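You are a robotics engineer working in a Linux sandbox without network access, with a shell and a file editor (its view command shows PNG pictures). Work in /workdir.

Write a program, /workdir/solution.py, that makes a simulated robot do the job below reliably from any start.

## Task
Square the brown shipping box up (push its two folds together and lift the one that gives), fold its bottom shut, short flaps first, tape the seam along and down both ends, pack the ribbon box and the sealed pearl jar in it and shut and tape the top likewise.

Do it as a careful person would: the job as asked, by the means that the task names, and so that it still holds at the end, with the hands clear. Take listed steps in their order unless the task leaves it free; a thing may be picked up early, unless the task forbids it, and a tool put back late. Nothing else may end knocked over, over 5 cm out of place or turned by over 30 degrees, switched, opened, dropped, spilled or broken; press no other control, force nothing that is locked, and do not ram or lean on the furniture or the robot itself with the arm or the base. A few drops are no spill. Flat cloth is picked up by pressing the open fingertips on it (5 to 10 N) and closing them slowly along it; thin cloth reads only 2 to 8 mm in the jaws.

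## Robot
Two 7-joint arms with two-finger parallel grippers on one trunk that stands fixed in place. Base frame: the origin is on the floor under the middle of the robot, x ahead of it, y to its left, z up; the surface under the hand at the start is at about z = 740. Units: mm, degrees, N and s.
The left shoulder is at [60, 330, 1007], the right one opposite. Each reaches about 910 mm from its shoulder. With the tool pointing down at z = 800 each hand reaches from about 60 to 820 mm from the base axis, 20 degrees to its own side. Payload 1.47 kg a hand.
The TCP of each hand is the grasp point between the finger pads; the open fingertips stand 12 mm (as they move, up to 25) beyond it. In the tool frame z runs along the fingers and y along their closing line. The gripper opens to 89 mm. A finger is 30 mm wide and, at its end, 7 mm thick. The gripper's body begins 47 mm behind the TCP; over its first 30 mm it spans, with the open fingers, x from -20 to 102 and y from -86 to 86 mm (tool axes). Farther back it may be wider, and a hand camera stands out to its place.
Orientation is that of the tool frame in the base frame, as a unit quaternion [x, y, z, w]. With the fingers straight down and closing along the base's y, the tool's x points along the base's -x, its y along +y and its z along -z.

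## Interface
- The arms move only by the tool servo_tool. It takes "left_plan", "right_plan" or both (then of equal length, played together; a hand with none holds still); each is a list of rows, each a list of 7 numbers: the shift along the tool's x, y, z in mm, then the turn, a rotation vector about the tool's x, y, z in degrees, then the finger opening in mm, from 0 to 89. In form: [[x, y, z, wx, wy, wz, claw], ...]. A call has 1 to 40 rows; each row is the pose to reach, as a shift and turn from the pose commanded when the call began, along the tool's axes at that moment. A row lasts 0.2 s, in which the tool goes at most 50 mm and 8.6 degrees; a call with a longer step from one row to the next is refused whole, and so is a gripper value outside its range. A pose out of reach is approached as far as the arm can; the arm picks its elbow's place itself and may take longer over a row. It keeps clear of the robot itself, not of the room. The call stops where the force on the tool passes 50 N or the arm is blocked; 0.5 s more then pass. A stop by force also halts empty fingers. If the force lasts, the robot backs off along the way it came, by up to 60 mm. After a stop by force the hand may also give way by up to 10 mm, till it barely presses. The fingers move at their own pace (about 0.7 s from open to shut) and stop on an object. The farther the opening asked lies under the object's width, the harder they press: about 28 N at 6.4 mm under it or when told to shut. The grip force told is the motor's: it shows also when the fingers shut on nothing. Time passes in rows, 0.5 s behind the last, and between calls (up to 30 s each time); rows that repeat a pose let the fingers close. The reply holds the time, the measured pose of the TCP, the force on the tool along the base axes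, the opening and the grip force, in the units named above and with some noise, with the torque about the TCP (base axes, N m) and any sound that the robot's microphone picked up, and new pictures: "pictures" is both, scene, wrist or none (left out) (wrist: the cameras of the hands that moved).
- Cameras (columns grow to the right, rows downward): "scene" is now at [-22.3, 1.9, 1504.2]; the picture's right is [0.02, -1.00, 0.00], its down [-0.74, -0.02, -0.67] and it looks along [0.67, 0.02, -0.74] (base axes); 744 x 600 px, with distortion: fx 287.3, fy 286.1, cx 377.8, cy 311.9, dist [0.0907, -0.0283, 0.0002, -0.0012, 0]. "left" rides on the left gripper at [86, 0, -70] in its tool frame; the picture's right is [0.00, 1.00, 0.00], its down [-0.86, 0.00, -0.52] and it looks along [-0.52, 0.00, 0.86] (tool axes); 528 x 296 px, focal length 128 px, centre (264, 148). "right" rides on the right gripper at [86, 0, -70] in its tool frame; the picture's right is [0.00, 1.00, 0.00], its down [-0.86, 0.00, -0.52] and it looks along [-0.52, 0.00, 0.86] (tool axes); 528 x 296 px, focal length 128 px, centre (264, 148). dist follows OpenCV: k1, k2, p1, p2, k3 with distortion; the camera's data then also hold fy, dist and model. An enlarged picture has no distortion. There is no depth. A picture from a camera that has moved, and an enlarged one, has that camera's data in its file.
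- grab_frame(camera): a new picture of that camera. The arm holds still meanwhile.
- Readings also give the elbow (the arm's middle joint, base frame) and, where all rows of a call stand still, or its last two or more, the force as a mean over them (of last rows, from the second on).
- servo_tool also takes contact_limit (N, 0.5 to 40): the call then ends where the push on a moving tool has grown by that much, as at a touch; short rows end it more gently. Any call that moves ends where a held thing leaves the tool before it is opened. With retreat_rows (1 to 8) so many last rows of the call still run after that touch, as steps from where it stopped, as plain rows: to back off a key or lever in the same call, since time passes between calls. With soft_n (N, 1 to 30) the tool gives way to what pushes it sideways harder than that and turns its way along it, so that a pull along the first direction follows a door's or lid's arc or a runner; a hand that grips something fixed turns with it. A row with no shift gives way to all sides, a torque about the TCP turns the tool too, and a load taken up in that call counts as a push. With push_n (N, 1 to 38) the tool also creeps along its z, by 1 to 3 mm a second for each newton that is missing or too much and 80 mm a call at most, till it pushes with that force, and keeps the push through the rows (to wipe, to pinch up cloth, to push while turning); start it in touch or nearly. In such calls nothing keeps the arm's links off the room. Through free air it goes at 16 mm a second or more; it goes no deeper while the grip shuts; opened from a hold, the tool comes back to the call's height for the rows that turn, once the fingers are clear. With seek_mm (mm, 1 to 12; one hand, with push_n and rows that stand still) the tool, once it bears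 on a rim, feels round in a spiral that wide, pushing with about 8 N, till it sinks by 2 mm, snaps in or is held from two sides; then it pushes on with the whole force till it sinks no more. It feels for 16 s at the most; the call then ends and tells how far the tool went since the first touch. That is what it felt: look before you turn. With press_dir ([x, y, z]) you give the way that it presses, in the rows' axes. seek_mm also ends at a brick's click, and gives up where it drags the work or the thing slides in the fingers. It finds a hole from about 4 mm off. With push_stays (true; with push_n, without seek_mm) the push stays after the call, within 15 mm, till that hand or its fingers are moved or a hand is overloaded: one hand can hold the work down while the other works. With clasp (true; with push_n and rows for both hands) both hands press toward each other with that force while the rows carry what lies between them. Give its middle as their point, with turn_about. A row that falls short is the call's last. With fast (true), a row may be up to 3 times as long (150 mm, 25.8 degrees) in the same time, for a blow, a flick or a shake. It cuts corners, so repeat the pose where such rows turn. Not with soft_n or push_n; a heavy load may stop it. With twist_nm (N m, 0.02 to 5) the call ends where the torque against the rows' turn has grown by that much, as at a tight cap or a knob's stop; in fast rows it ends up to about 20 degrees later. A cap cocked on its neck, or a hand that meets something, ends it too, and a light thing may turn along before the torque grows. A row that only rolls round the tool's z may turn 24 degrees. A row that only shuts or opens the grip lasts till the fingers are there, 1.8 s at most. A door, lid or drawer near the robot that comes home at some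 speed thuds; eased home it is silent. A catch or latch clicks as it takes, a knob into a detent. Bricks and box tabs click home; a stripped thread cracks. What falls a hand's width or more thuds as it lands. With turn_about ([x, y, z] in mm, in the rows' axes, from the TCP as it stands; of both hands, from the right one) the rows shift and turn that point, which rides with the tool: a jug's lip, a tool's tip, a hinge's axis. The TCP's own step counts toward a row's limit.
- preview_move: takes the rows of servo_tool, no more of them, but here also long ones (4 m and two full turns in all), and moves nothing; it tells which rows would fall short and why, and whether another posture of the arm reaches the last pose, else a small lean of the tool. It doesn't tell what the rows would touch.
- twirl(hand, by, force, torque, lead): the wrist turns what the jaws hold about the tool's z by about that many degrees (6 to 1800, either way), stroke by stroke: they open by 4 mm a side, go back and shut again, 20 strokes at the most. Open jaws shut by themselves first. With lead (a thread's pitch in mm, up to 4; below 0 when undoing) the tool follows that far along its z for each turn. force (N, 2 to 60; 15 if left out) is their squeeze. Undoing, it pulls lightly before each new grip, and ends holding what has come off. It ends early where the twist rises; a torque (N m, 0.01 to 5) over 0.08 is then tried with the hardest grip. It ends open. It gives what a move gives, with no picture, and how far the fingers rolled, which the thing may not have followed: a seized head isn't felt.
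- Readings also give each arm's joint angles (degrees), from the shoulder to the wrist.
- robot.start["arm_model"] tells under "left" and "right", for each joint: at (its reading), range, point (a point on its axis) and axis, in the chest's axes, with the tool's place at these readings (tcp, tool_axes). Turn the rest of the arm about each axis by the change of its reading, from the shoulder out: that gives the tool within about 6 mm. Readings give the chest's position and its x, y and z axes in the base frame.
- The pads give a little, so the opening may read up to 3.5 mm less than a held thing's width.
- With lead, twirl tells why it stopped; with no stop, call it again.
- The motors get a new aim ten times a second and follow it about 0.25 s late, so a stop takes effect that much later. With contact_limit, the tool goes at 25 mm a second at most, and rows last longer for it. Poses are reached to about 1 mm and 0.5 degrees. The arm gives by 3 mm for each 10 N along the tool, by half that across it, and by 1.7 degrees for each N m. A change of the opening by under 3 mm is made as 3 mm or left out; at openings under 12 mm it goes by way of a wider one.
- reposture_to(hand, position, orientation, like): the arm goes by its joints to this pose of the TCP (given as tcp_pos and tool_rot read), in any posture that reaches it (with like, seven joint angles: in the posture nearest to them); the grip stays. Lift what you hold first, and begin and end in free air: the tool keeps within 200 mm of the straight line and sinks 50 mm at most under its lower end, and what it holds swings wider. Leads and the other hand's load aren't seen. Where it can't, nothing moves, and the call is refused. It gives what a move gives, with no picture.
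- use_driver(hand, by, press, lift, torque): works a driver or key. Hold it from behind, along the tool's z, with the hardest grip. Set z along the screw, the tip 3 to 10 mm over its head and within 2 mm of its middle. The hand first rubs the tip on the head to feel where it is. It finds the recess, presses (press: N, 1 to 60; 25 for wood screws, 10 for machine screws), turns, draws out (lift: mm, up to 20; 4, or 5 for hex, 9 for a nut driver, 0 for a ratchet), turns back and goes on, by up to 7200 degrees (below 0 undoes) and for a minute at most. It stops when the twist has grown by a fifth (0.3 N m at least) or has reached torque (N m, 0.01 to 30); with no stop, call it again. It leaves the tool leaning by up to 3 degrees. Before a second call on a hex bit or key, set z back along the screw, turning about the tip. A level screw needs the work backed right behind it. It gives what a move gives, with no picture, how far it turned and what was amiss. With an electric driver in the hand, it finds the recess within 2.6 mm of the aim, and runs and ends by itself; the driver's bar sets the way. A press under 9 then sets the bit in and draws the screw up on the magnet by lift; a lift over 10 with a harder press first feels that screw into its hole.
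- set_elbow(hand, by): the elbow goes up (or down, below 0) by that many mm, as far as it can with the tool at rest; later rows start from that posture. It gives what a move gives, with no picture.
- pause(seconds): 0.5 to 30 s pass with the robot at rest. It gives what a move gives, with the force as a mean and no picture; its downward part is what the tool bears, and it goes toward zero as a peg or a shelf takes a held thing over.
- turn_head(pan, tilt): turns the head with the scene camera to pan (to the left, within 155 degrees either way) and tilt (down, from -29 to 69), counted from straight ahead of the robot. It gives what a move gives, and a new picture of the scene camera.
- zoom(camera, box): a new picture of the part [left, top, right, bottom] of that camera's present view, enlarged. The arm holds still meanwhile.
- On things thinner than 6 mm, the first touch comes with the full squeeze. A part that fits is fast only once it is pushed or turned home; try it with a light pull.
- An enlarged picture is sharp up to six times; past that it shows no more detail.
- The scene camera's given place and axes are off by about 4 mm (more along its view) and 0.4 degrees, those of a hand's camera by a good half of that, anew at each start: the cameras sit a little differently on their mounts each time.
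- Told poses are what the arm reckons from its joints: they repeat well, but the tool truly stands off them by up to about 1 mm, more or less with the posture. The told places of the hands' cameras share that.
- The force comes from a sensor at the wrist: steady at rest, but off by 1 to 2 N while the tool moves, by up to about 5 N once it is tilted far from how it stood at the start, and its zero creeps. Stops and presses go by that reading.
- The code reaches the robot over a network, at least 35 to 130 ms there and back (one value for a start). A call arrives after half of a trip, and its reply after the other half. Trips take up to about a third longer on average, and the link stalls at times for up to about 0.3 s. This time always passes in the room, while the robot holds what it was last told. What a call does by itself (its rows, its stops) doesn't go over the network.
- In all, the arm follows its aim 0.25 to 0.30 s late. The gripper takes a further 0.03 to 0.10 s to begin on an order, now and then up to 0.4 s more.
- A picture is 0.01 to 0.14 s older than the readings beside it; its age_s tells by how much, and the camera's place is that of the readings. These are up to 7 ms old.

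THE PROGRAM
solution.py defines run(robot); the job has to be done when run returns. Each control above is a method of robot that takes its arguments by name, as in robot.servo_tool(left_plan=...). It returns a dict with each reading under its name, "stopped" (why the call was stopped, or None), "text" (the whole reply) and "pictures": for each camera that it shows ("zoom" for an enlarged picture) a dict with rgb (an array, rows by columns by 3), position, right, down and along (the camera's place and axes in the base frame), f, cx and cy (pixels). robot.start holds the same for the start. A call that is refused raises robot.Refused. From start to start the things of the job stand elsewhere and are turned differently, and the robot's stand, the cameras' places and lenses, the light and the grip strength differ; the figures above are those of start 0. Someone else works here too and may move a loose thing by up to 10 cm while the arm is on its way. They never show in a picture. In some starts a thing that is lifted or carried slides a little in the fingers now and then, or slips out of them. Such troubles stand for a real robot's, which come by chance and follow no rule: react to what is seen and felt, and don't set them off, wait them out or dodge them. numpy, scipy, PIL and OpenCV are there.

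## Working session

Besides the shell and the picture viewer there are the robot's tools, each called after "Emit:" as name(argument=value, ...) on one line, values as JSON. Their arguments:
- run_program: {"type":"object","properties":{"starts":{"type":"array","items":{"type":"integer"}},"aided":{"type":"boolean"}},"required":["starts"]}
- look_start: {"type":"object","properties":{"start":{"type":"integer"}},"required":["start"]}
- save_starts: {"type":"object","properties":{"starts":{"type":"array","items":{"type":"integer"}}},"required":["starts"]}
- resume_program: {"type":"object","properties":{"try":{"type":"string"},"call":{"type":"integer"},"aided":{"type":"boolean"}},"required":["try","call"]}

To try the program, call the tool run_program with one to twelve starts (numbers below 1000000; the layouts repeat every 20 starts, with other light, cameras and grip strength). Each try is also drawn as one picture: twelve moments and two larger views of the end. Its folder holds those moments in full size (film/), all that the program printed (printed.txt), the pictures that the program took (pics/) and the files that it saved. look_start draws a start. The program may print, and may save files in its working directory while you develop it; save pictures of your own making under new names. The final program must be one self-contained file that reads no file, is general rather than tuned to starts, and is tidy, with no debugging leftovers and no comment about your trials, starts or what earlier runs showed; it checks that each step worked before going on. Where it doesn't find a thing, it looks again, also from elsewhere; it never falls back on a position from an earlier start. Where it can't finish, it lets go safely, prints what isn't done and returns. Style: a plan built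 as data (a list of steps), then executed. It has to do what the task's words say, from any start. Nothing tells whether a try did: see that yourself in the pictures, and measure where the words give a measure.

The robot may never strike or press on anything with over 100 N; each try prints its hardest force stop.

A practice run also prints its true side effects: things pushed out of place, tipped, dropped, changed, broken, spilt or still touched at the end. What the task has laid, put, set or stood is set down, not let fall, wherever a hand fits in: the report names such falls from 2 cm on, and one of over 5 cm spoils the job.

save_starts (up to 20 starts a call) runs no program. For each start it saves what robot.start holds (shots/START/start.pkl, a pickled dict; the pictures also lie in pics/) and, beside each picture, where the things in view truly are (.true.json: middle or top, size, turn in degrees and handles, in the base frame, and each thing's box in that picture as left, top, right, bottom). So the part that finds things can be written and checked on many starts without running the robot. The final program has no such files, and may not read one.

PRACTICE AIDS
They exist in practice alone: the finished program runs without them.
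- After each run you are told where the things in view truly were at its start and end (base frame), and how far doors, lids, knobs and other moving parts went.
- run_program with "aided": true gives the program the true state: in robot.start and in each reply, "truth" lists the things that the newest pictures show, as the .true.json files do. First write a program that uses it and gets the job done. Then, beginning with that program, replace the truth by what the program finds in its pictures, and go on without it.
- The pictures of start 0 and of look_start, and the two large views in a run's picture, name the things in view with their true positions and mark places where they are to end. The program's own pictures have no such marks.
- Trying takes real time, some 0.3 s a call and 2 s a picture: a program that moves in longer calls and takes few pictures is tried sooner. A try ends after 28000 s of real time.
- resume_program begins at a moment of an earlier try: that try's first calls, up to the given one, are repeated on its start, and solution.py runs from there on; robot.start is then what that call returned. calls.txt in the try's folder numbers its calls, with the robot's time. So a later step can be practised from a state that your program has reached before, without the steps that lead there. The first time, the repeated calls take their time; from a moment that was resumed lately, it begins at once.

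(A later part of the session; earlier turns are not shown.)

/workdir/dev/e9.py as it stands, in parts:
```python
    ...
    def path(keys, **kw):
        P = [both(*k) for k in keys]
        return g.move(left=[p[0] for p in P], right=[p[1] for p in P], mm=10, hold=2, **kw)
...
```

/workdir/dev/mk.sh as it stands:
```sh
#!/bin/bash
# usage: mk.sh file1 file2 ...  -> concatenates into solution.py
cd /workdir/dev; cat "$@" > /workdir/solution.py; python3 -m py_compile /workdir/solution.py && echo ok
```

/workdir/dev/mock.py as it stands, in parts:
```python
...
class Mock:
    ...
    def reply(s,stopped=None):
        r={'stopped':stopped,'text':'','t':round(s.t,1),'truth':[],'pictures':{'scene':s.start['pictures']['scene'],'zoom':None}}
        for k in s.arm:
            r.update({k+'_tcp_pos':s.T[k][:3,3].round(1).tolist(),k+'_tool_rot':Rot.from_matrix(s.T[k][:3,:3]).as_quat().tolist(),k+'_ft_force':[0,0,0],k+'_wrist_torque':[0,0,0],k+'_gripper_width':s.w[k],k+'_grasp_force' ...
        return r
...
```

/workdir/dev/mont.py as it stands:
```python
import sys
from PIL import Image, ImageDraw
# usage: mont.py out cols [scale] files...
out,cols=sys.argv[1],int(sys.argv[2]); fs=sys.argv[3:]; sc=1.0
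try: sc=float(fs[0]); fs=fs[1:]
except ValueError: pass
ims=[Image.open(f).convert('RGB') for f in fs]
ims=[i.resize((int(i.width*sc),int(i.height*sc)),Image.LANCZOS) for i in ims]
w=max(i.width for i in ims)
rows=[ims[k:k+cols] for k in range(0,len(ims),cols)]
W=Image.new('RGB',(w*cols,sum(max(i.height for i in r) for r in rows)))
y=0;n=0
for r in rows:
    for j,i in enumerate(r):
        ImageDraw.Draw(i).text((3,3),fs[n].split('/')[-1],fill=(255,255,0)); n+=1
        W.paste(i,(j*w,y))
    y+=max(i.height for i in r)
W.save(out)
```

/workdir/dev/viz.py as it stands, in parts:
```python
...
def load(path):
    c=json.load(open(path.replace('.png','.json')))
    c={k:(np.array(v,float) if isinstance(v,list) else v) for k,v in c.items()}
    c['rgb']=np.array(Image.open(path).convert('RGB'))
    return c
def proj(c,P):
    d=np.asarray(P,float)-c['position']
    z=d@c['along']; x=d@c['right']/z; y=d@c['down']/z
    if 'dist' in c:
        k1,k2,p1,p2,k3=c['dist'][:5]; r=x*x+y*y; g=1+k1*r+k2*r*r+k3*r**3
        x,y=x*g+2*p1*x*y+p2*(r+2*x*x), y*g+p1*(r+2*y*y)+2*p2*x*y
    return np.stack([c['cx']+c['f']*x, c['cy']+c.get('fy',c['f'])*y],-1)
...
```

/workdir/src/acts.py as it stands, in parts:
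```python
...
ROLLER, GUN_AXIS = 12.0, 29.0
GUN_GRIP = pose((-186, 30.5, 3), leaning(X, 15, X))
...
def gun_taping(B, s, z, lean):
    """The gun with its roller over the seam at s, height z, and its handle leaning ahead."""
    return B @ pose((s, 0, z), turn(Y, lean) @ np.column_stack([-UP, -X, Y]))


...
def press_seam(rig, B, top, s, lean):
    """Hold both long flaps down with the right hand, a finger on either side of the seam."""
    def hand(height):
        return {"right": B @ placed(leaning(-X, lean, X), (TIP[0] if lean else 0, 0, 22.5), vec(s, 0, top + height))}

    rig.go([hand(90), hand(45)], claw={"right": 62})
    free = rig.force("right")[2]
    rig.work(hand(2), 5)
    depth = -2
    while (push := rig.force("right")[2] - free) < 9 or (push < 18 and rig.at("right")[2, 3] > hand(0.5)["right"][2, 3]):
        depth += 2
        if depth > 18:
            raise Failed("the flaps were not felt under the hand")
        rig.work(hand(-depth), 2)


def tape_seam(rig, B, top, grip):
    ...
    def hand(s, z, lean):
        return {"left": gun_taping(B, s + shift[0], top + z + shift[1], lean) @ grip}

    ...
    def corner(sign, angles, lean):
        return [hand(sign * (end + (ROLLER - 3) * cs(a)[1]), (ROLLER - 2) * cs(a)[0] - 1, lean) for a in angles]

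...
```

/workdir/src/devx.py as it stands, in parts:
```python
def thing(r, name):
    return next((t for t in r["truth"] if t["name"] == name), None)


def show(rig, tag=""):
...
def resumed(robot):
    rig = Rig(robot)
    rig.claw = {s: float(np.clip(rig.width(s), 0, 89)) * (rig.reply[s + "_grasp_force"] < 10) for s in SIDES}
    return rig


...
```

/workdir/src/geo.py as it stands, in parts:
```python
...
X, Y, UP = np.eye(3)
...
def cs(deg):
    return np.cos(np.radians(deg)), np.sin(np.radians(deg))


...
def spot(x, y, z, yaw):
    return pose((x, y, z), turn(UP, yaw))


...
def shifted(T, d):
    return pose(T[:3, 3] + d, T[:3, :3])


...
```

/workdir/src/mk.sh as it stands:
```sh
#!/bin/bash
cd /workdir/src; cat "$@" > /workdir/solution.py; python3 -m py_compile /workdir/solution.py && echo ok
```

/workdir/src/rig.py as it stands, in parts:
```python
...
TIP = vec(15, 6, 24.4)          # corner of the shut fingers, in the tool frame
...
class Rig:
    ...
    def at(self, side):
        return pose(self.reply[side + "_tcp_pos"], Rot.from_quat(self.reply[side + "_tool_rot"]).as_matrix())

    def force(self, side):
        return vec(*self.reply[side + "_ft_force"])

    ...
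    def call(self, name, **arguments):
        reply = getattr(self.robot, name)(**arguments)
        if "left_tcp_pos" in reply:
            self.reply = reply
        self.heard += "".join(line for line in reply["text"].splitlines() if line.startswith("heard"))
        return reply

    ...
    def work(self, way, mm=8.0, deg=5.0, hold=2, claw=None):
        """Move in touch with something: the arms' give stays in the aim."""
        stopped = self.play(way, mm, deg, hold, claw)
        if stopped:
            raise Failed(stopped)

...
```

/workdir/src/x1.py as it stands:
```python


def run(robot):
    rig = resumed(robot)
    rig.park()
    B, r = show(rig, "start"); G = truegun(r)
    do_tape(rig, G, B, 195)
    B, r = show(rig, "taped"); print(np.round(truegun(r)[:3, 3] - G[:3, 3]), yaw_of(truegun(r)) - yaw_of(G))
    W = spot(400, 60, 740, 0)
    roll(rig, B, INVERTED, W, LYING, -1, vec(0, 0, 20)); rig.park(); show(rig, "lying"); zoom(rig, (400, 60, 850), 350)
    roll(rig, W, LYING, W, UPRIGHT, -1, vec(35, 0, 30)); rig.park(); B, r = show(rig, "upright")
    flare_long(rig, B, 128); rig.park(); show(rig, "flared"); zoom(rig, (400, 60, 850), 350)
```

Emit:
resume_program(try="024_start0", call=69, aided=true)

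```text
start 0: the program crashed; ended at 180 s after 29 calls; force stops 0; side effects: tape gun is still touched; picture: runs/030_start0/film.png
truly, at the start (base frame, mm): ribbon box middle [693.0, -241.0, 764.0], turned -74.0 degrees; brown shipping box inside top [450.0, 205.0, 813.0], turned -107.0 degrees; sealed pearl jar middle [437.0, -292.0, 771.0], turned 25.0 degrees; red tape gun middle [521.0, 445.0, 769.0], turned 2.0 degrees; brown shipping box left wall middle [511.0, 218.0, 748.0], turned to 2.0 degrees (shut 90.0, open 0.0); upper foot middle [500.0, -615.0, 753.0], turned -2.0 degrees; swift spindle middle [465.0, -517.0, 790.0], turned 90.0 degrees; brown shipping box left bottom flap middle [423.0, 245.0, 748.0], turned to 0.0 degrees (shut 90.0, open 0.0); brown shipping box left top flap middle [599.0, 190.0, 748.0], turned to 0.0 degrees (shut 90.0, open 0.0); bearing ring middle [525.0, -517.0, 768.0], turned 90.0 degrees; yarn peg middle [445.0, -465.0, 789.0], turned 90.0 degrees; yarn peg middle [495.0, -465.0, 789.0], turned 90.0 degrees; brown shipping box front bottom flap middle [410.0, 218.0, 742.0], turned to 0.0 degrees (shut 90.0, open 0.0); brown shipping box front top flap middle [594.0, 160.0, 742.0], turned to 0.0 degrees (shut 90.0, open 0.0); yarn peg middle [545.0, -465.0, 789.0], turned 90.0 degrees; bearing ring middle [585.0, -517.0, 768.0], turned 90.0 degrees
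truly, at the end (base frame, mm): brown shipping box middle [640.0, 158.0, 871.0], turned 179.0 degrees; ribbon box middle [693.0, -241.0, 764.0], turned -74.0 degrees; brown shipping box inside top [639.0, 87.0, 926.0], turned 179.0 degrees; sealed pearl jar middle [437.0, -292.0, 771.0], turned 25.0 degrees; red tape gun middle [382.0, 84.0, 1074.0], turned -146.0 degrees; brown shipping box right bottom flap middle [569.0, 86.0, 921.0], turned to 101.2 degrees (shut 90.0, open 0.0); brown shipping box back bottom flap middle [632.0, 42.0, 956.0], turned to 48.8 degrees (shut 90.0, open 0.0); brown shipping box right wall middle [534.0, 88.0, 871.0], turned to 87.2 degrees (shut 90.0, open 0.0); brown shipping box front bottom flap middle [640.0, 132.0, 956.0], turned to 47.6 degrees (shut 90.0, open 0.0); brown shipping box back wall middle [632.0, 15.0, 871.0], turned to 92.8 degrees (shut 90.0, open 0.0); brown shipping box left bottom flap middle [702.0, 87.0, 925.0], turned to 94.6 degrees (shut 90.0, open 0.0); brown shipping box right top flap middle [534.0, 88.0, 779.0], turned to 0.0 degrees (shut 90.0, open 0.0); brown shipping box left wall middle [738.0, 85.0, 871.0], turned to 87.2 degrees (shut 90.0, open 0.0); brown shipping box back top flap middle [632.0, 15.0, 775.0], turned to 0.7 degrees (shut 90.0, open 0.0); brown shipping box front top flap middle [640.0, 158.0, 775.0], turned to 1.1 degrees (shut 90.0, open 0.0); brown shipping box left top flap middle [737.0, 85.0, 779.0], turned to 1.3 degrees (shut 90.0, open 0.0)
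truly, parts that move: brown shipping box left wall turns from 90 (shut) to 0 (open) degrees: 2 at the start, 2 to 91.7 on the way, 87.2 at the end; brown shipping box left bottom flap turns from 90 (shut) to 0 (open) degrees: 0 at the start, 0 to 100.1 on the way, 94.6 at the end; brown shipping box left top flap turns from 90 (shut) to 0 (open) degrees: 0 at the start, 0 to 1.3 on the way, 1.3 at the end; brown shipping box front bottom flap turns from 90 (shut) to 0 (open) degrees: 0 at the start, 0 to 84 on the way, 47.6 at the end; brown shipping box front top flap turns from 90 (shut) to 0 (open) degrees: 0 at the start, 0 to 2.1 on the way, 1.1 at the end; brown shipping box back bottom flap turns from 90 (shut) to 0 (open) degrees: 48.6 at the start, 48.6 to 86.4 on the way, 48.8 at the end; brown shipping box right bottom flap turns from 90 (shut) to 0 (open) degrees: 101.9 at the start, 101.2 to 101.9 on the way, 101.2 at the end; brown shipping box back wall turns from 90 (shut) to 0 (open) degrees: 92.8 at the start, 88.3 to 92.8 on the way, 92.8 at the end
[start] fbf=48 rbf=102 lbf=100 bbf=49 ([445, 84, 900], -2.0)
  gun grip [ 1.4 -2.7 -1. ] [ 0.3 -3.3 -0.8]
  gun raised [ 1.  -2.7 -3.1] [ 0.1 -2.2  0.3]
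  gun ready [ 0.8 -2.5 -3.2] [-0.3 -2.  -0.2]
wall [-1.65198405  0.        ] [-3.   0.1  0.5]
top [-1.65198405  0.        ] [-6.6 -0.3  1.8]
top [-1.65198405 -5.7       ] [-8.3  0.2  1.1]
Traceback (most recent call last):
  File "solution.py", line 496, in run
    do_tape(rig, G, B, 195)
    ~~~~~~~^^^^^^^^^^^^^^^^
  File "solution.py", line 483, in do_tape
    tape_seam(rig, B, top, GUN_GRIP); guncheck(rig, GUN_GRIP, "taped")
    ~~~~~~~~~^^^^^^^^^^^^^^^^^^^^^^^
  File "solution.py", line 405, in tape_seam
    rig.go([rig.offset(right=50 * UP), rig.offset(right=70 * UP - 170 * B[:3, 1])])
    ~~~~~~^^^^^^^^^^^^^^^^^^^^^^^^^^^^^^^^^^^^^^^^^^^^^^^^^^^^^^^^^^^^^^^^^^^^^^^^^
  File "solution.py", line 151, in go
    self.work(way, mm, deg, hold, claw)
    ~~~~~~~~~^^^^^^^^^^^^^^^^^^^^^^^^^^
  File "solution.py", line 147, in work
    raise Failed(stopped)
<run_path>.Failed: stopped in row 3 (right hand): the held thing left the tool; the commanded pose is now the measured one
```

```bash
cd /workdir/src; python3 - <<'EOF'
s=open('acts.py').read()
s=s.replace("(TIP[0] if lean else 0, 0, 22.5)","(TIP[0] if lean else 0, 0, 19)").replace('push < 18 and rig.at("right")[2, 3] > hand(0.5)','push < 18 and rig.at("right")[2, 3] > hand(-1.0)')
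s=s.replace("        rig.work(hand(-depth), 2)\n","        rig.work(hand(-depth), 2)\n    print('held', depth, push, rig.at('right')[2, 3] - hand(0)['right'][2, 3]); show(rig)\n")
s=s.replace("(ROLLER - 2) * cs(a)[0] - 1, lean)","(ROLLER - 1) * cs(a)[0], lean)")
open('acts.py','w').write(s)
EOF
cat > tail.py <<'EOF'


def run(robot):
    try:
        main(robot)
    except Exception as e:
        import traceback
        print("FAILED", repr(e)[:200], [(f.name, f.lineno) for f in traceback.extract_tb(e.__traceback__)][1:])
EOF
sed -i 's/def run(robot)/def main(robot)/' x1.py; ./mk.sh geo.py rig.py acts.py devx.py x1.py tail.py
```

```text
ok
```

Emit:
resume_program(try="024_start0", call=69, aided=true)

```text
start 0: the program ran to its end; ended at 197 s after 39 calls; force stops 0; side effects: tape gun is still touched; picture: runs/031_start0/film.png
truly, at the start (base frame, mm): ribbon box middle [693.0, -241.0, 764.0], turned -74.0 degrees; brown shipping box inside top [450.0, 205.0, 813.0], turned -107.0 degrees; sealed pearl jar middle [437.0, -292.0, 771.0], turned 25.0 degrees; red tape gun middle [521.0, 445.0, 769.0], turned 2.0 degrees; brown shipping box left wall middle [511.0, 218.0, 748.0], turned to 2.0 degrees (shut 90.0, open 0.0); upper foot middle [500.0, -615.0, 753.0], turned -2.0 degrees; swift spindle middle [465.0, -517.0, 790.0], turned 90.0 degrees; brown shipping box left bottom flap middle [423.0, 245.0, 748.0], turned to 0.0 degrees (shut 90.0, open 0.0); brown shipping box left top flap middle [599.0, 190.0, 748.0], turned to 0.0 degrees (shut 90.0, open 0.0); bearing ring middle [525.0, -517.0, 768.0], turned 90.0 degrees; yarn peg middle [445.0, -465.0, 789.0], turned 90.0 degrees; yarn peg middle [495.0, -465.0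, 789.0], turned 90.0 degrees; brown shipping box front bottom flap middle [410.0, 218.0, 742.0], turned to 0.0 degrees (shut 90.0, open 0.0); brown shipping box front top flap middle [594.0, 160.0, 742.0], turned to 0.0 degrees (shut 90.0, open 0.0); yarn peg middle [545.0, -465.0, 789.0], turned 90.0 degrees; bearing ring middle [585.0, -517.0, 768.0], turned 90.0 degrees
truly, at the end (base frame, mm): brown shipping box middle [643.0, 152.0, 871.0], turned 178.0 degrees; ribbon box middle [693.0, -241.0, 764.0], turned -74.0 degrees; brown shipping box inside top [641.0, 81.0, 926.0], turned 178.0 degrees; sealed pearl jar middle [437.0, -292.0, 771.0], turned 25.0 degrees; red tape gun middle [464.0, 82.0, 1068.0], turned -168.0 degrees; brown shipping box back bottom flap middle [633.0, 38.0, 954.0], turned to 52.8 degrees (shut 90.0, open 0.0); brown shipping box right bottom flap middle [571.0, 81.0, 921.0], turned to 101.4 degrees (shut 90.0, open 0.0); brown shipping box front bottom flap middle [642.0, 124.0, 954.0], turned to 52.4 degrees (shut 90.0, open 0.0); brown shipping box back wall middle [633.0, 9.0, 871.0], turned to 92.8 degrees (shut 90.0, open 0.0); brown shipping box right wall middle [536.0, 83.0, 871.0], turned to 87.2 degrees (shut 90.0, open 0.0); brown shipping box left bottom flap middle [704.0, 81.0, 925.0], turned to 94.5 degrees (shut 90.0, open 0.0); brown shipping box back top flap middle [633.0, 9.0, 775.0], turned to 0.4 degrees (shut 90.0, open 0.0); brown shipping box right top flap middle [536.0, 84.0, 779.0], turned to 0.0 degrees (shut 90.0, open 0.0); brown shipping box left wall middle [740.0, 78.0, 871.0], turned to 87.2 degrees (shut 90.0, open 0.0); brown shipping box front top flap middle [643.0, 152.0, 775.0], turned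 to 0.8 degrees (shut 90.0, open 0.0); brown shipping box left top flap middle [739.0, 78.0, 779.0], turned to 1.2 degrees (shut 90.0, open 0.0)
truly, parts that move: brown shipping box left wall turns from 90 (shut) to 0 (open) degrees: 2 at the start, 2 to 90.9 on the way, 87.2 at the end; brown shipping box left bottom flap turns from 90 (shut) to 0 (open) degrees: 0 at the start, 0 to 100.1 on the way, 94.5 at the end; brown shipping box left top flap turns from 90 (shut) to 0 (open) degrees: 0 at the start, 0 to 1.2 on the way, 1.2 at the end; brown shipping box front bottom flap turns from 90 (shut) to 0 (open) degrees: 0 at the start, 0 to 90.4 on the way, 52.4 at the end; brown shipping box front top flap turns from 90 (shut) to 0 (open) degrees: 0 at the start, 0 to 1.6 on the way, 0.8 at the end; brown shipping box back bottom flap turns from 90 (shut) to 0 (open) degrees: 48.6 at the start, 48.6 to 90.7 on the way, 52.8 at the end; brown shipping box right bottom flap turns from 90 (shut) to 0 (open) degrees: 101.9 at the start, 101.4 to 101.9 on the way, 101.4 at the end; brown shipping box back wall turns from 90 (shut) to 0 (open) degrees: 92.8 at the start, 89.1 to 92.8 on the way, 92.8 at the end
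[start] fbf=48 rbf=102 lbf=100 bbf=49 ([445, 84, 900], -2.0)
  gun grip [ 0.1 -2.7  0.2] [-0.1 -2.9  0.3]
  gun raised [-0.  -3.2 -0.5] [-0.1 -2.2  2.6]
  gun ready [ 0.6 -2.  -2.4] [-0.4 -1.6  1.4]
held 12 14.0 -1.1160699722358913
[] lbf=95 fbf=90 bbf=91 lw=87 rbf=102 ([446, 84, 872], -2.0)
wall [-1.55817762  0.        ] [-3.2  0.4 -0.1]
top [-1.55817762  0.        ] [-6.3  0.1  1.6]
top [-1.55817762 -7.71      ] [-8.2 -0.1  3.5]
top [ -1.55817762 -10.77      ] [-0.1  0.2  0.1]
FAILED Failed('the roller does not bear on the box') [('main', 497), ('do_tape', 484), ('tape_seam', 410), ('settle', 385)]
```

```bash
cd /workdir; ls runs/031_start0/film; sed -n '82,100p' runs/031_start0/calls.txt | tr '\n' ';'; python3 - <<'EOF'
from PIL import Image
import glob
fs=sorted(glob.glob('/workdir/runs/031_start0/film/*.png'))[-6:]
ims=[Image.open(f) for f in fs]; print(ims[0].size)
W=Image.new('RGB',(3*480,2*480))
for k,i in enumerate(ims): W.paste(i.crop((150,110,310,270)).resize((480,480),Image.LANCZOS),((k%3)*480,(k//3)*480))
W.save('/workdir/pics/m.png')
EOF
```

```text
00_121s.png
01_124s.png
02_131s.png
03_131s.png
04_144s.png
05_152s.png
06_159s.png
07_171s.png
08_181s.png
09_181s.png
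10_191s.png
11_197s.png
82 151.7 s servo_tool;83 152.9 s servo_tool;84 154.1 s servo_tool;85 155.2 s servo_tool;86 156.4 s servo_tool;87 158.1 s servo_tool;88 159.3 s servo_tool;89 159.3 s grab_frame;90 160.7 s servo_tool;91 163.7 s servo_tool;92 165.1 s servo_tool;93 171.1 s servo_tool;94 172.5 s servo_tool;95 173.8 s servo_tool;96 175.2 s servo_tool;97 176.4 s servo_tool;98 179.4 s servo_tool;99 180.5 s servo_tool;100 181.7 s servo_tool;(640, 400)
```

View /workdir/pics/m.png

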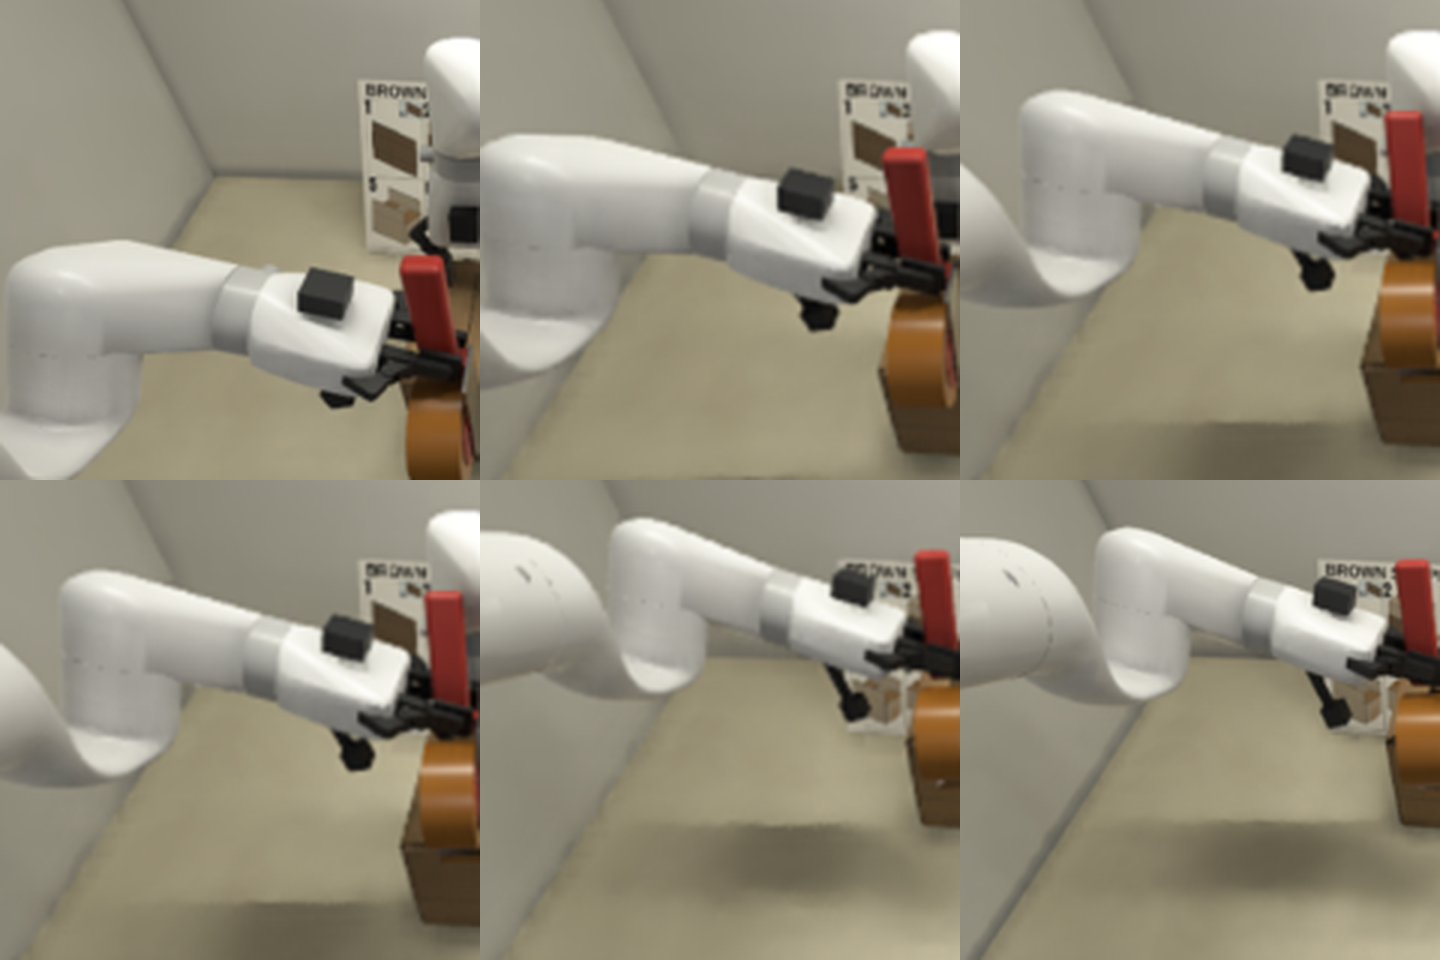

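```bash
cd /workdir/src; cat > x2.py <<'EOF'


def main(robot):
    rig = resumed(robot)
    rig.aimed["right"] = shifted(rig.aimed["right"], -11 * UP)
    B = spot(445, 84, 740, -2)
    P = lambda s, z, lean: {"left": gun_taping(B, s, 195 + z, lean) @ GUN_GRIP}
    free = rig.force("left")
    def step(s, z, lean, pic=False):
        rig.heard = ""
        rig.work(P(s, z, lean), 3)
        r = rig.call("grab_frame", camera="right") if pic else None
        t = r and thing(r, "brown shipping box inside")
        print(s, z, lean, "L", np.round(rig.force("left") - free, 1), "M", np.round(rig.reply["left_wrist_torque"], 2), "R", np.round(rig.force("right"), 1), rig.heard, t and t["top"])
    for s in (-122, -119, -116, -113):
        step(s, -55, 5)
    step(-113, -55, 0); step(-113, -55, -5, True)
    step(-113, -30, 5); step(-113, -10, 5); step(-113, 0, 5, True); step(-113, 5.5, 5); step(-110, 9.5, 5, True); step(-105, 11, 5, True); step(-95, 11, 5, True)
    print(rig.reply.keys())
EOF
./mk.sh geo.py rig.py acts.py devx.py x2.py tail.py
```

```text
ok
```

Emit:
resume_program(try="031_start0", call=89, aided=true)

```text
start 0: the program ran to its end; ended at 184 s after 18 calls; force stops 0; side effects: order carton back bottom is still touched; order carton front bottom is still touched; tape gun is still touched; picture: runs/032_start0/film.png
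truly, at the start (base frame, mm): ribbon box middle [693.0, -241.0, 764.0], turned -74.0 degrees; brown shipping box inside top [450.0, 205.0, 813.0], turned -107.0 degrees; sealed pearl jar middle [437.0, -292.0, 771.0], turned 25.0 degrees; red tape gun middle [521.0, 445.0, 769.0], turned 2.0 degrees; brown shipping box left wall middle [511.0, 218.0, 748.0], turned to 2.0 degrees (shut 90.0, open 0.0); upper foot middle [500.0, -615.0, 753.0], turned -2.0 degrees; swift spindle middle [465.0, -517.0, 790.0], turned 90.0 degrees; brown shipping box left bottom flap middle [423.0, 245.0, 748.0], turned to 0.0 degrees (shut 90.0, open 0.0); brown shipping box left top flap middle [599.0, 190.0, 748.0], turned to 0.0 degrees (shut 90.0, open 0.0); bearing ring middle [525.0, -517.0, 768.0], turned 90.0 degrees; yarn peg middle [445.0, -465.0, 789.0], turned 90.0 degrees; yarn peg middle [495.0, -465.0, 789.0], turned 90.0 degrees; brown shipping box front bottom flap middle [410.0, 218.0, 742.0], turned to 0.0 degrees (shut 90.0, open 0.0); brown shipping box front top flap middle [594.0, 160.0, 742.0], turned to 0.0 degrees (shut 90.0, open 0.0); yarn peg middle [545.0, -465.0, 789.0], turned 90.0 degrees; bearing ring middle [585.0, -517.0, 768.0], turned 90.0 degrees
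truly, at the end (base frame, mm): brown shipping box middle [451.0, 157.0, 871.0], turned 178.0 degrees; ribbon box middle [693.0, -241.0, 764.0], turned -74.0 degrees; brown shipping box inside top [449.0, 85.0, 926.0], turned 178.0 degrees; sealed pearl jar middle [437.0, -292.0, 771.0], turned 25.0 degrees; brown shipping box left bottom flap middle [512.0, 84.0, 925.0], turned to 95.8 degrees (shut 90.0, open 0.0); brown shipping box front bottom flap middle [450.0, 121.0, 932.0], turned to 90.5 degrees (shut 90.0, open 0.0); red tape gun middle [310.0, 85.0, 1091.0], turned -149.0 degrees; brown shipping box back bottom flap middle [441.0, 49.0, 932.0], turned to 90.7 degrees (shut 90.0, open 0.0); brown shipping box left wall middle [547.0, 82.0, 871.0], turned to 87.3 degrees (shut 90.0, open 0.0); brown shipping box back wall middle [440.0, 14.0, 871.0], turned to 92.7 degrees (shut 90.0, open 0.0); brown shipping box right bottom flap middle [378.0, 86.0, 921.0], turned to 101.8 degrees (shut 90.0, open 0.0); brown shipping box left top flap middle [547.0, 82.0, 779.0], turned to 0.0 degrees (shut 90.0, open 0.0); brown shipping box right wall middle [344.0, 89.0, 871.0], turned to 87.3 degrees (shut 90.0, open 0.0); brown shipping box front top flap middle [451.0, 156.0, 775.0], turned to 1.8 degrees (shut 90.0, open 0.0); brown shipping box back top flap middle [440.0, 14.0, 775.0], turned to 0.0 degrees (shut 90.0, open 0.0); brown shipping box right top flap middle [344.0, 89.0, 779.0], turned to -0.0 degrees (shut 90.0, open 0.0)
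truly, parts that move: brown shipping box left wall turns from 90 (shut) to 0 (open) degrees: 2 at the start, 2 to 87.3 on the way, 87.3 at the end; brown shipping box left bottom flap turns from 90 (shut) to 0 (open) degrees: 0 at the start, 0 to 100.1 on the way, 95.8 at the end; brown shipping box left top flap turns from 90 (shut) to 0 (open) degrees: 0 at the start, 0 to 0 on the way, 0 at the end; brown shipping box front bottom flap turns from 90 (shut) to 0 (open) degrees: 0 at the start, 0 to 90.5 on the way, 90.5 at the end; brown shipping box front top flap turns from 90 (shut) to 0 (open) degrees: 0 at the start, 0 to 1.8 on the way, 1.8 at the end; brown shipping box back bottom flap turns from 90 (shut) to 0 (open) degrees: 48.6 at the start, 48.6 to 90.7 on the way, 90.7 at the end; brown shipping box right bottom flap turns from 90 (shut) to 0 (open) degrees: 101.9 at the start, 101.8 to 101.9 on the way, 101.8 at the end; brown shipping box back wall turns from 90 (shut) to 0 (open) degrees: 92.8 at the start, 92.7 to 92.8 on the way, 92.7 at the end
-122 -55 5 L [-0.2  0.2  0.2] M [ 0.08 -0.06 -0.15] R [-1.8 -1.4 13.1]  None
-119 -55 5 L [-0.1  0.   0.3] M [ 0.1  -0.05 -0.18] R [-1.7 -1.2 13.2]  None
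-116 -55 5 L [-1.9  0.1  0.3] M [ 0.14  0.31 -0.25] R [-0.6 -0.9 13. ]  None
-113 -55 5 L [-3.1  0.4  0.4] M [ 0.15  0.51 -0.27] R [ 0.1 -0.8 12.9]  None
-113 -55 0 L [-2.9 -0.2  0.6] M [ 0.14  0.48 -0.27] R [ 0.2 -1.  12.9]  None
-113 -55 -5 L [-2.7  0.5  0.2] M [ 0.2   0.5  -0.26] R [ 0.1 -0.9 12.8]  [449.0, 85.0, 926.0]
-113 -30 5 L [-2.3  0.3  0. ] M [ 0.15  0.39 -0.26] R [ 0.5 -0.8 12.7]  None
-113 -10 5 L [-2.4  0.2  0.3] M [ 0.17  0.42 -0.29] R [ 0.7 -0.7 12.6]  None
-113 0 5 L [-2.2  0.4  1.5] M [ 0.11  0.34 -0.26] R [-1.1 -1.  12.9]  [449.0, 85.0, 926.0]
-113 5.5 5 L [0.  0.2 0.3] M [ 0.1  -0.06 -0.18] R [-1.2 -0.9 13. ]  None
-110 9.5 5 L [-0.3  0.   0.2] M [ 0.07 -0.02 -0.18] R [-1.3 -1.  13.1]  [449.0, 85.0, 926.0]
-105 11 5 L [-2.5  0.3  4.1] M [ 0.08  0.31 -0.15] R [-1.1 -0.8 12.8]  [449.0, 85.0, 926.0]
-95 11 5 L [-6.4 -0.5  8.2] M [ 0.    1.09 -0.19] R [-0.5 -0.8 12.7]  [449.0, 85.0, 926.0]
dict_keys(['stopped', 'text', 't', 'left_tcp_pos', 'left_tool_rot', 'left_ft_force', 'left_mean force', 'left_wrist_torque', 'left_gripper_width', 'left_grasp_force', 'left_joint angles', 'left_elbow', 'right_tcp_pos', 'right_tool_rot', 'right_ft_force', 'right_mean force', 'right_wrist_torque', 'right_gripper_width', 'right_grasp_force', 'right_joint angles', 'right_elbow', "left joints allow a turn about the tool's z of", 'chest position', 'chest axes', 'head pan, tilt', 'truth', 'pictures'])
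```

```bash
cd /workdir; ls runs/032_start0/pics | grep png | tr '\n' ' '; python3 - <<'EOF'
from PIL import Image
import glob
fs=sorted(glob.glob('/workdir/runs/032_start0/pics/*right.png'))[-3:]
W=Image.new('RGB',(3*480,400))
for k,f in enumerate(fs): W.paste(Image.open(f).crop((204,170,324,270)).resize((480,400),Image.LANCZOS),(k*480,0))
W.save('/workdir/pics/m.png')
EOF
grep -n "heard" runs/026_start0/printed.txt | head -2 | cat -A
```

```text
117_scene.png 125_right.png 129_right.png 133_right.png 135_right.png 137_right.png 25:    heard: rip$
30:    heard: rip, rip$
```

View /workdir/pics/m.png

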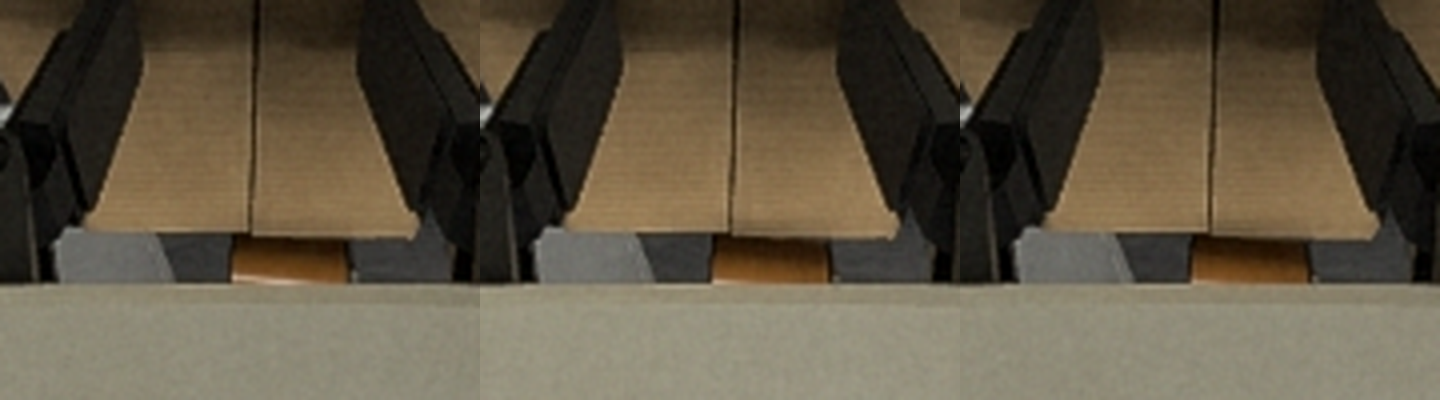

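```bash
cd /workdir; python3 - <<'EOF'
import sys; sys.path.insert(0,'dev')
from viz import *
for n in ('125','129','133','137'):
    c=load(f'runs/032_start0/pics/{n}_right.png')
    print(n,c['position'],np.round(c['right'],3),[np.round(proj(c,p),1).tolist() for p in ([343,87.6+24,950],[343,87.6-24,950],[341,87.6,935])])
    im=c['rgb'].astype(int)
    for row in (232,236,239):
        o=np.where((im[row,:,0]-im[row,:,2]>60)&(im[row,:,0]>1.45*im[row,:,1]))[0]
        print('  ',row,o.min() if len(o) else None,o.max() if len(o) else None)
EOF
python3 dev/mont.py pics/m.png 2 runs/032_start0/pics/137_right.png runs/032_start0/film/11*.png $(ls runs/031_start0/pics/*left.png | tail -2)
```

```text
125 [ 602.7   80.9 1009.9] [-0.034 -0.999 -0.005] [[251.2, 243.6], [279.9, 243.5], [265.5, 233.6]]
   232 None None
   236 None None
   239 None None
129 [ 602.2   81.2 1009.8] [-0.034 -0.999 -0.004] [[251.3, 243.3], [280.0, 243.2], [265.6, 233.3]]
   232 263 284
   236 None None
   239 None None
133 [ 602.1   81.3 1009.7] [-0.034 -0.999 -0.004] [[251.3, 243.3], [280.1, 243.2], [265.6, 233.2]]
   232 None None
   236 263 288
   239 280 288
137 [ 602.2   81.4 1009.8] [-0.032 -1.    -0.005] [[251.1, 243.4], [279.8, 243.3], [265.4, 233.3]]
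   232 None None
   236 263 282
   239 264 289
```

View /workdir/pics/m.png

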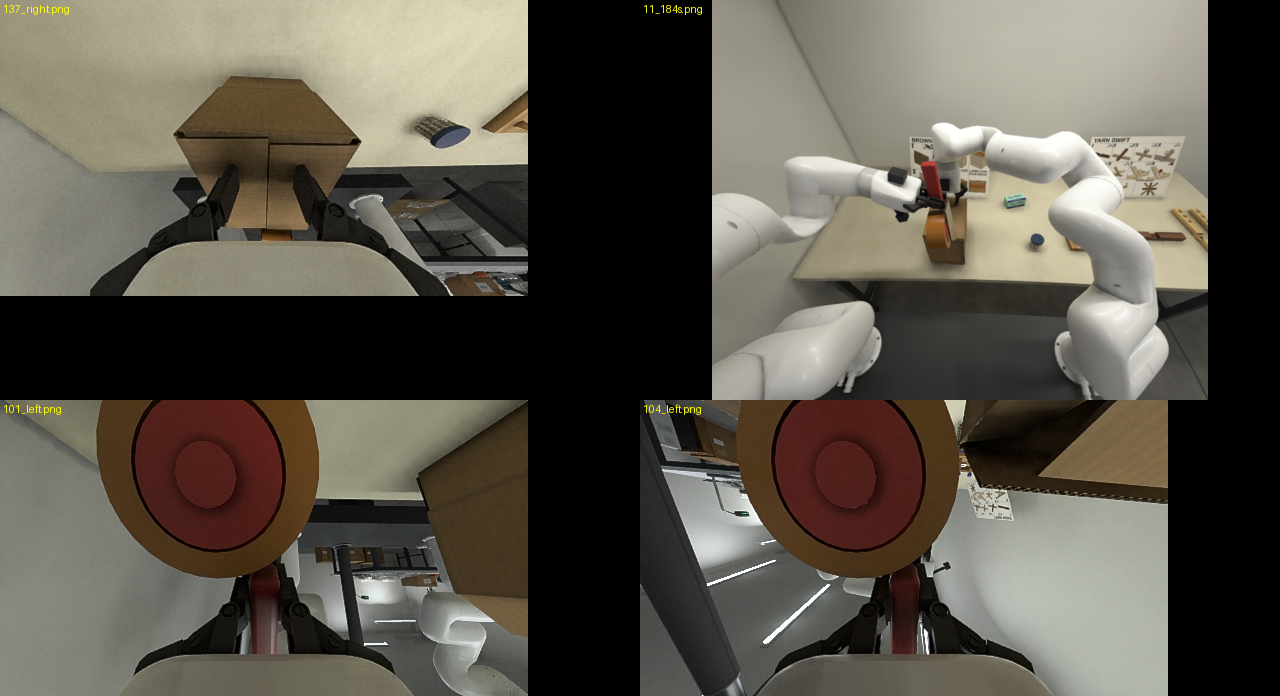

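```bash
cd /workdir; ls src dev runs | head -100; cat mk.sh
```

```text
dev:
base.py
box.py
e1.py
e10.py
e11.py
e12.py
e13.py
e14.py
e15.py
e16.py
e17.py
e18.py
e2.py
e3.py
e4.py
e5.py
e6.py
e7.py
e8.py
e9.py
fitik.py
gun.py
kin.py
mk.sh
mock.py
mont.py
off.py
show.sh
steps.py
t1.py
t2.py
viz.py

runs:
002_start0
003_start0
004_start0
005_start0
006_start0
007_start0
008_start0
009_start0
010_start0
011_start0
012_start0
013_start0
014_start0
015_start0
016_start0
017_start0
018_start0
019_start0
020_start0
021_start0
022_start0
023_start0
024_start0
025_start0
026_start0
027_start0
028_start0
029_start0
030_start0
031_start0
032_start0

src:
acts.py
devx.py
geo.py
mk.sh
rig.py
tail.py
x1.py
x2.pycat: mk.sh: No such file or directory
```

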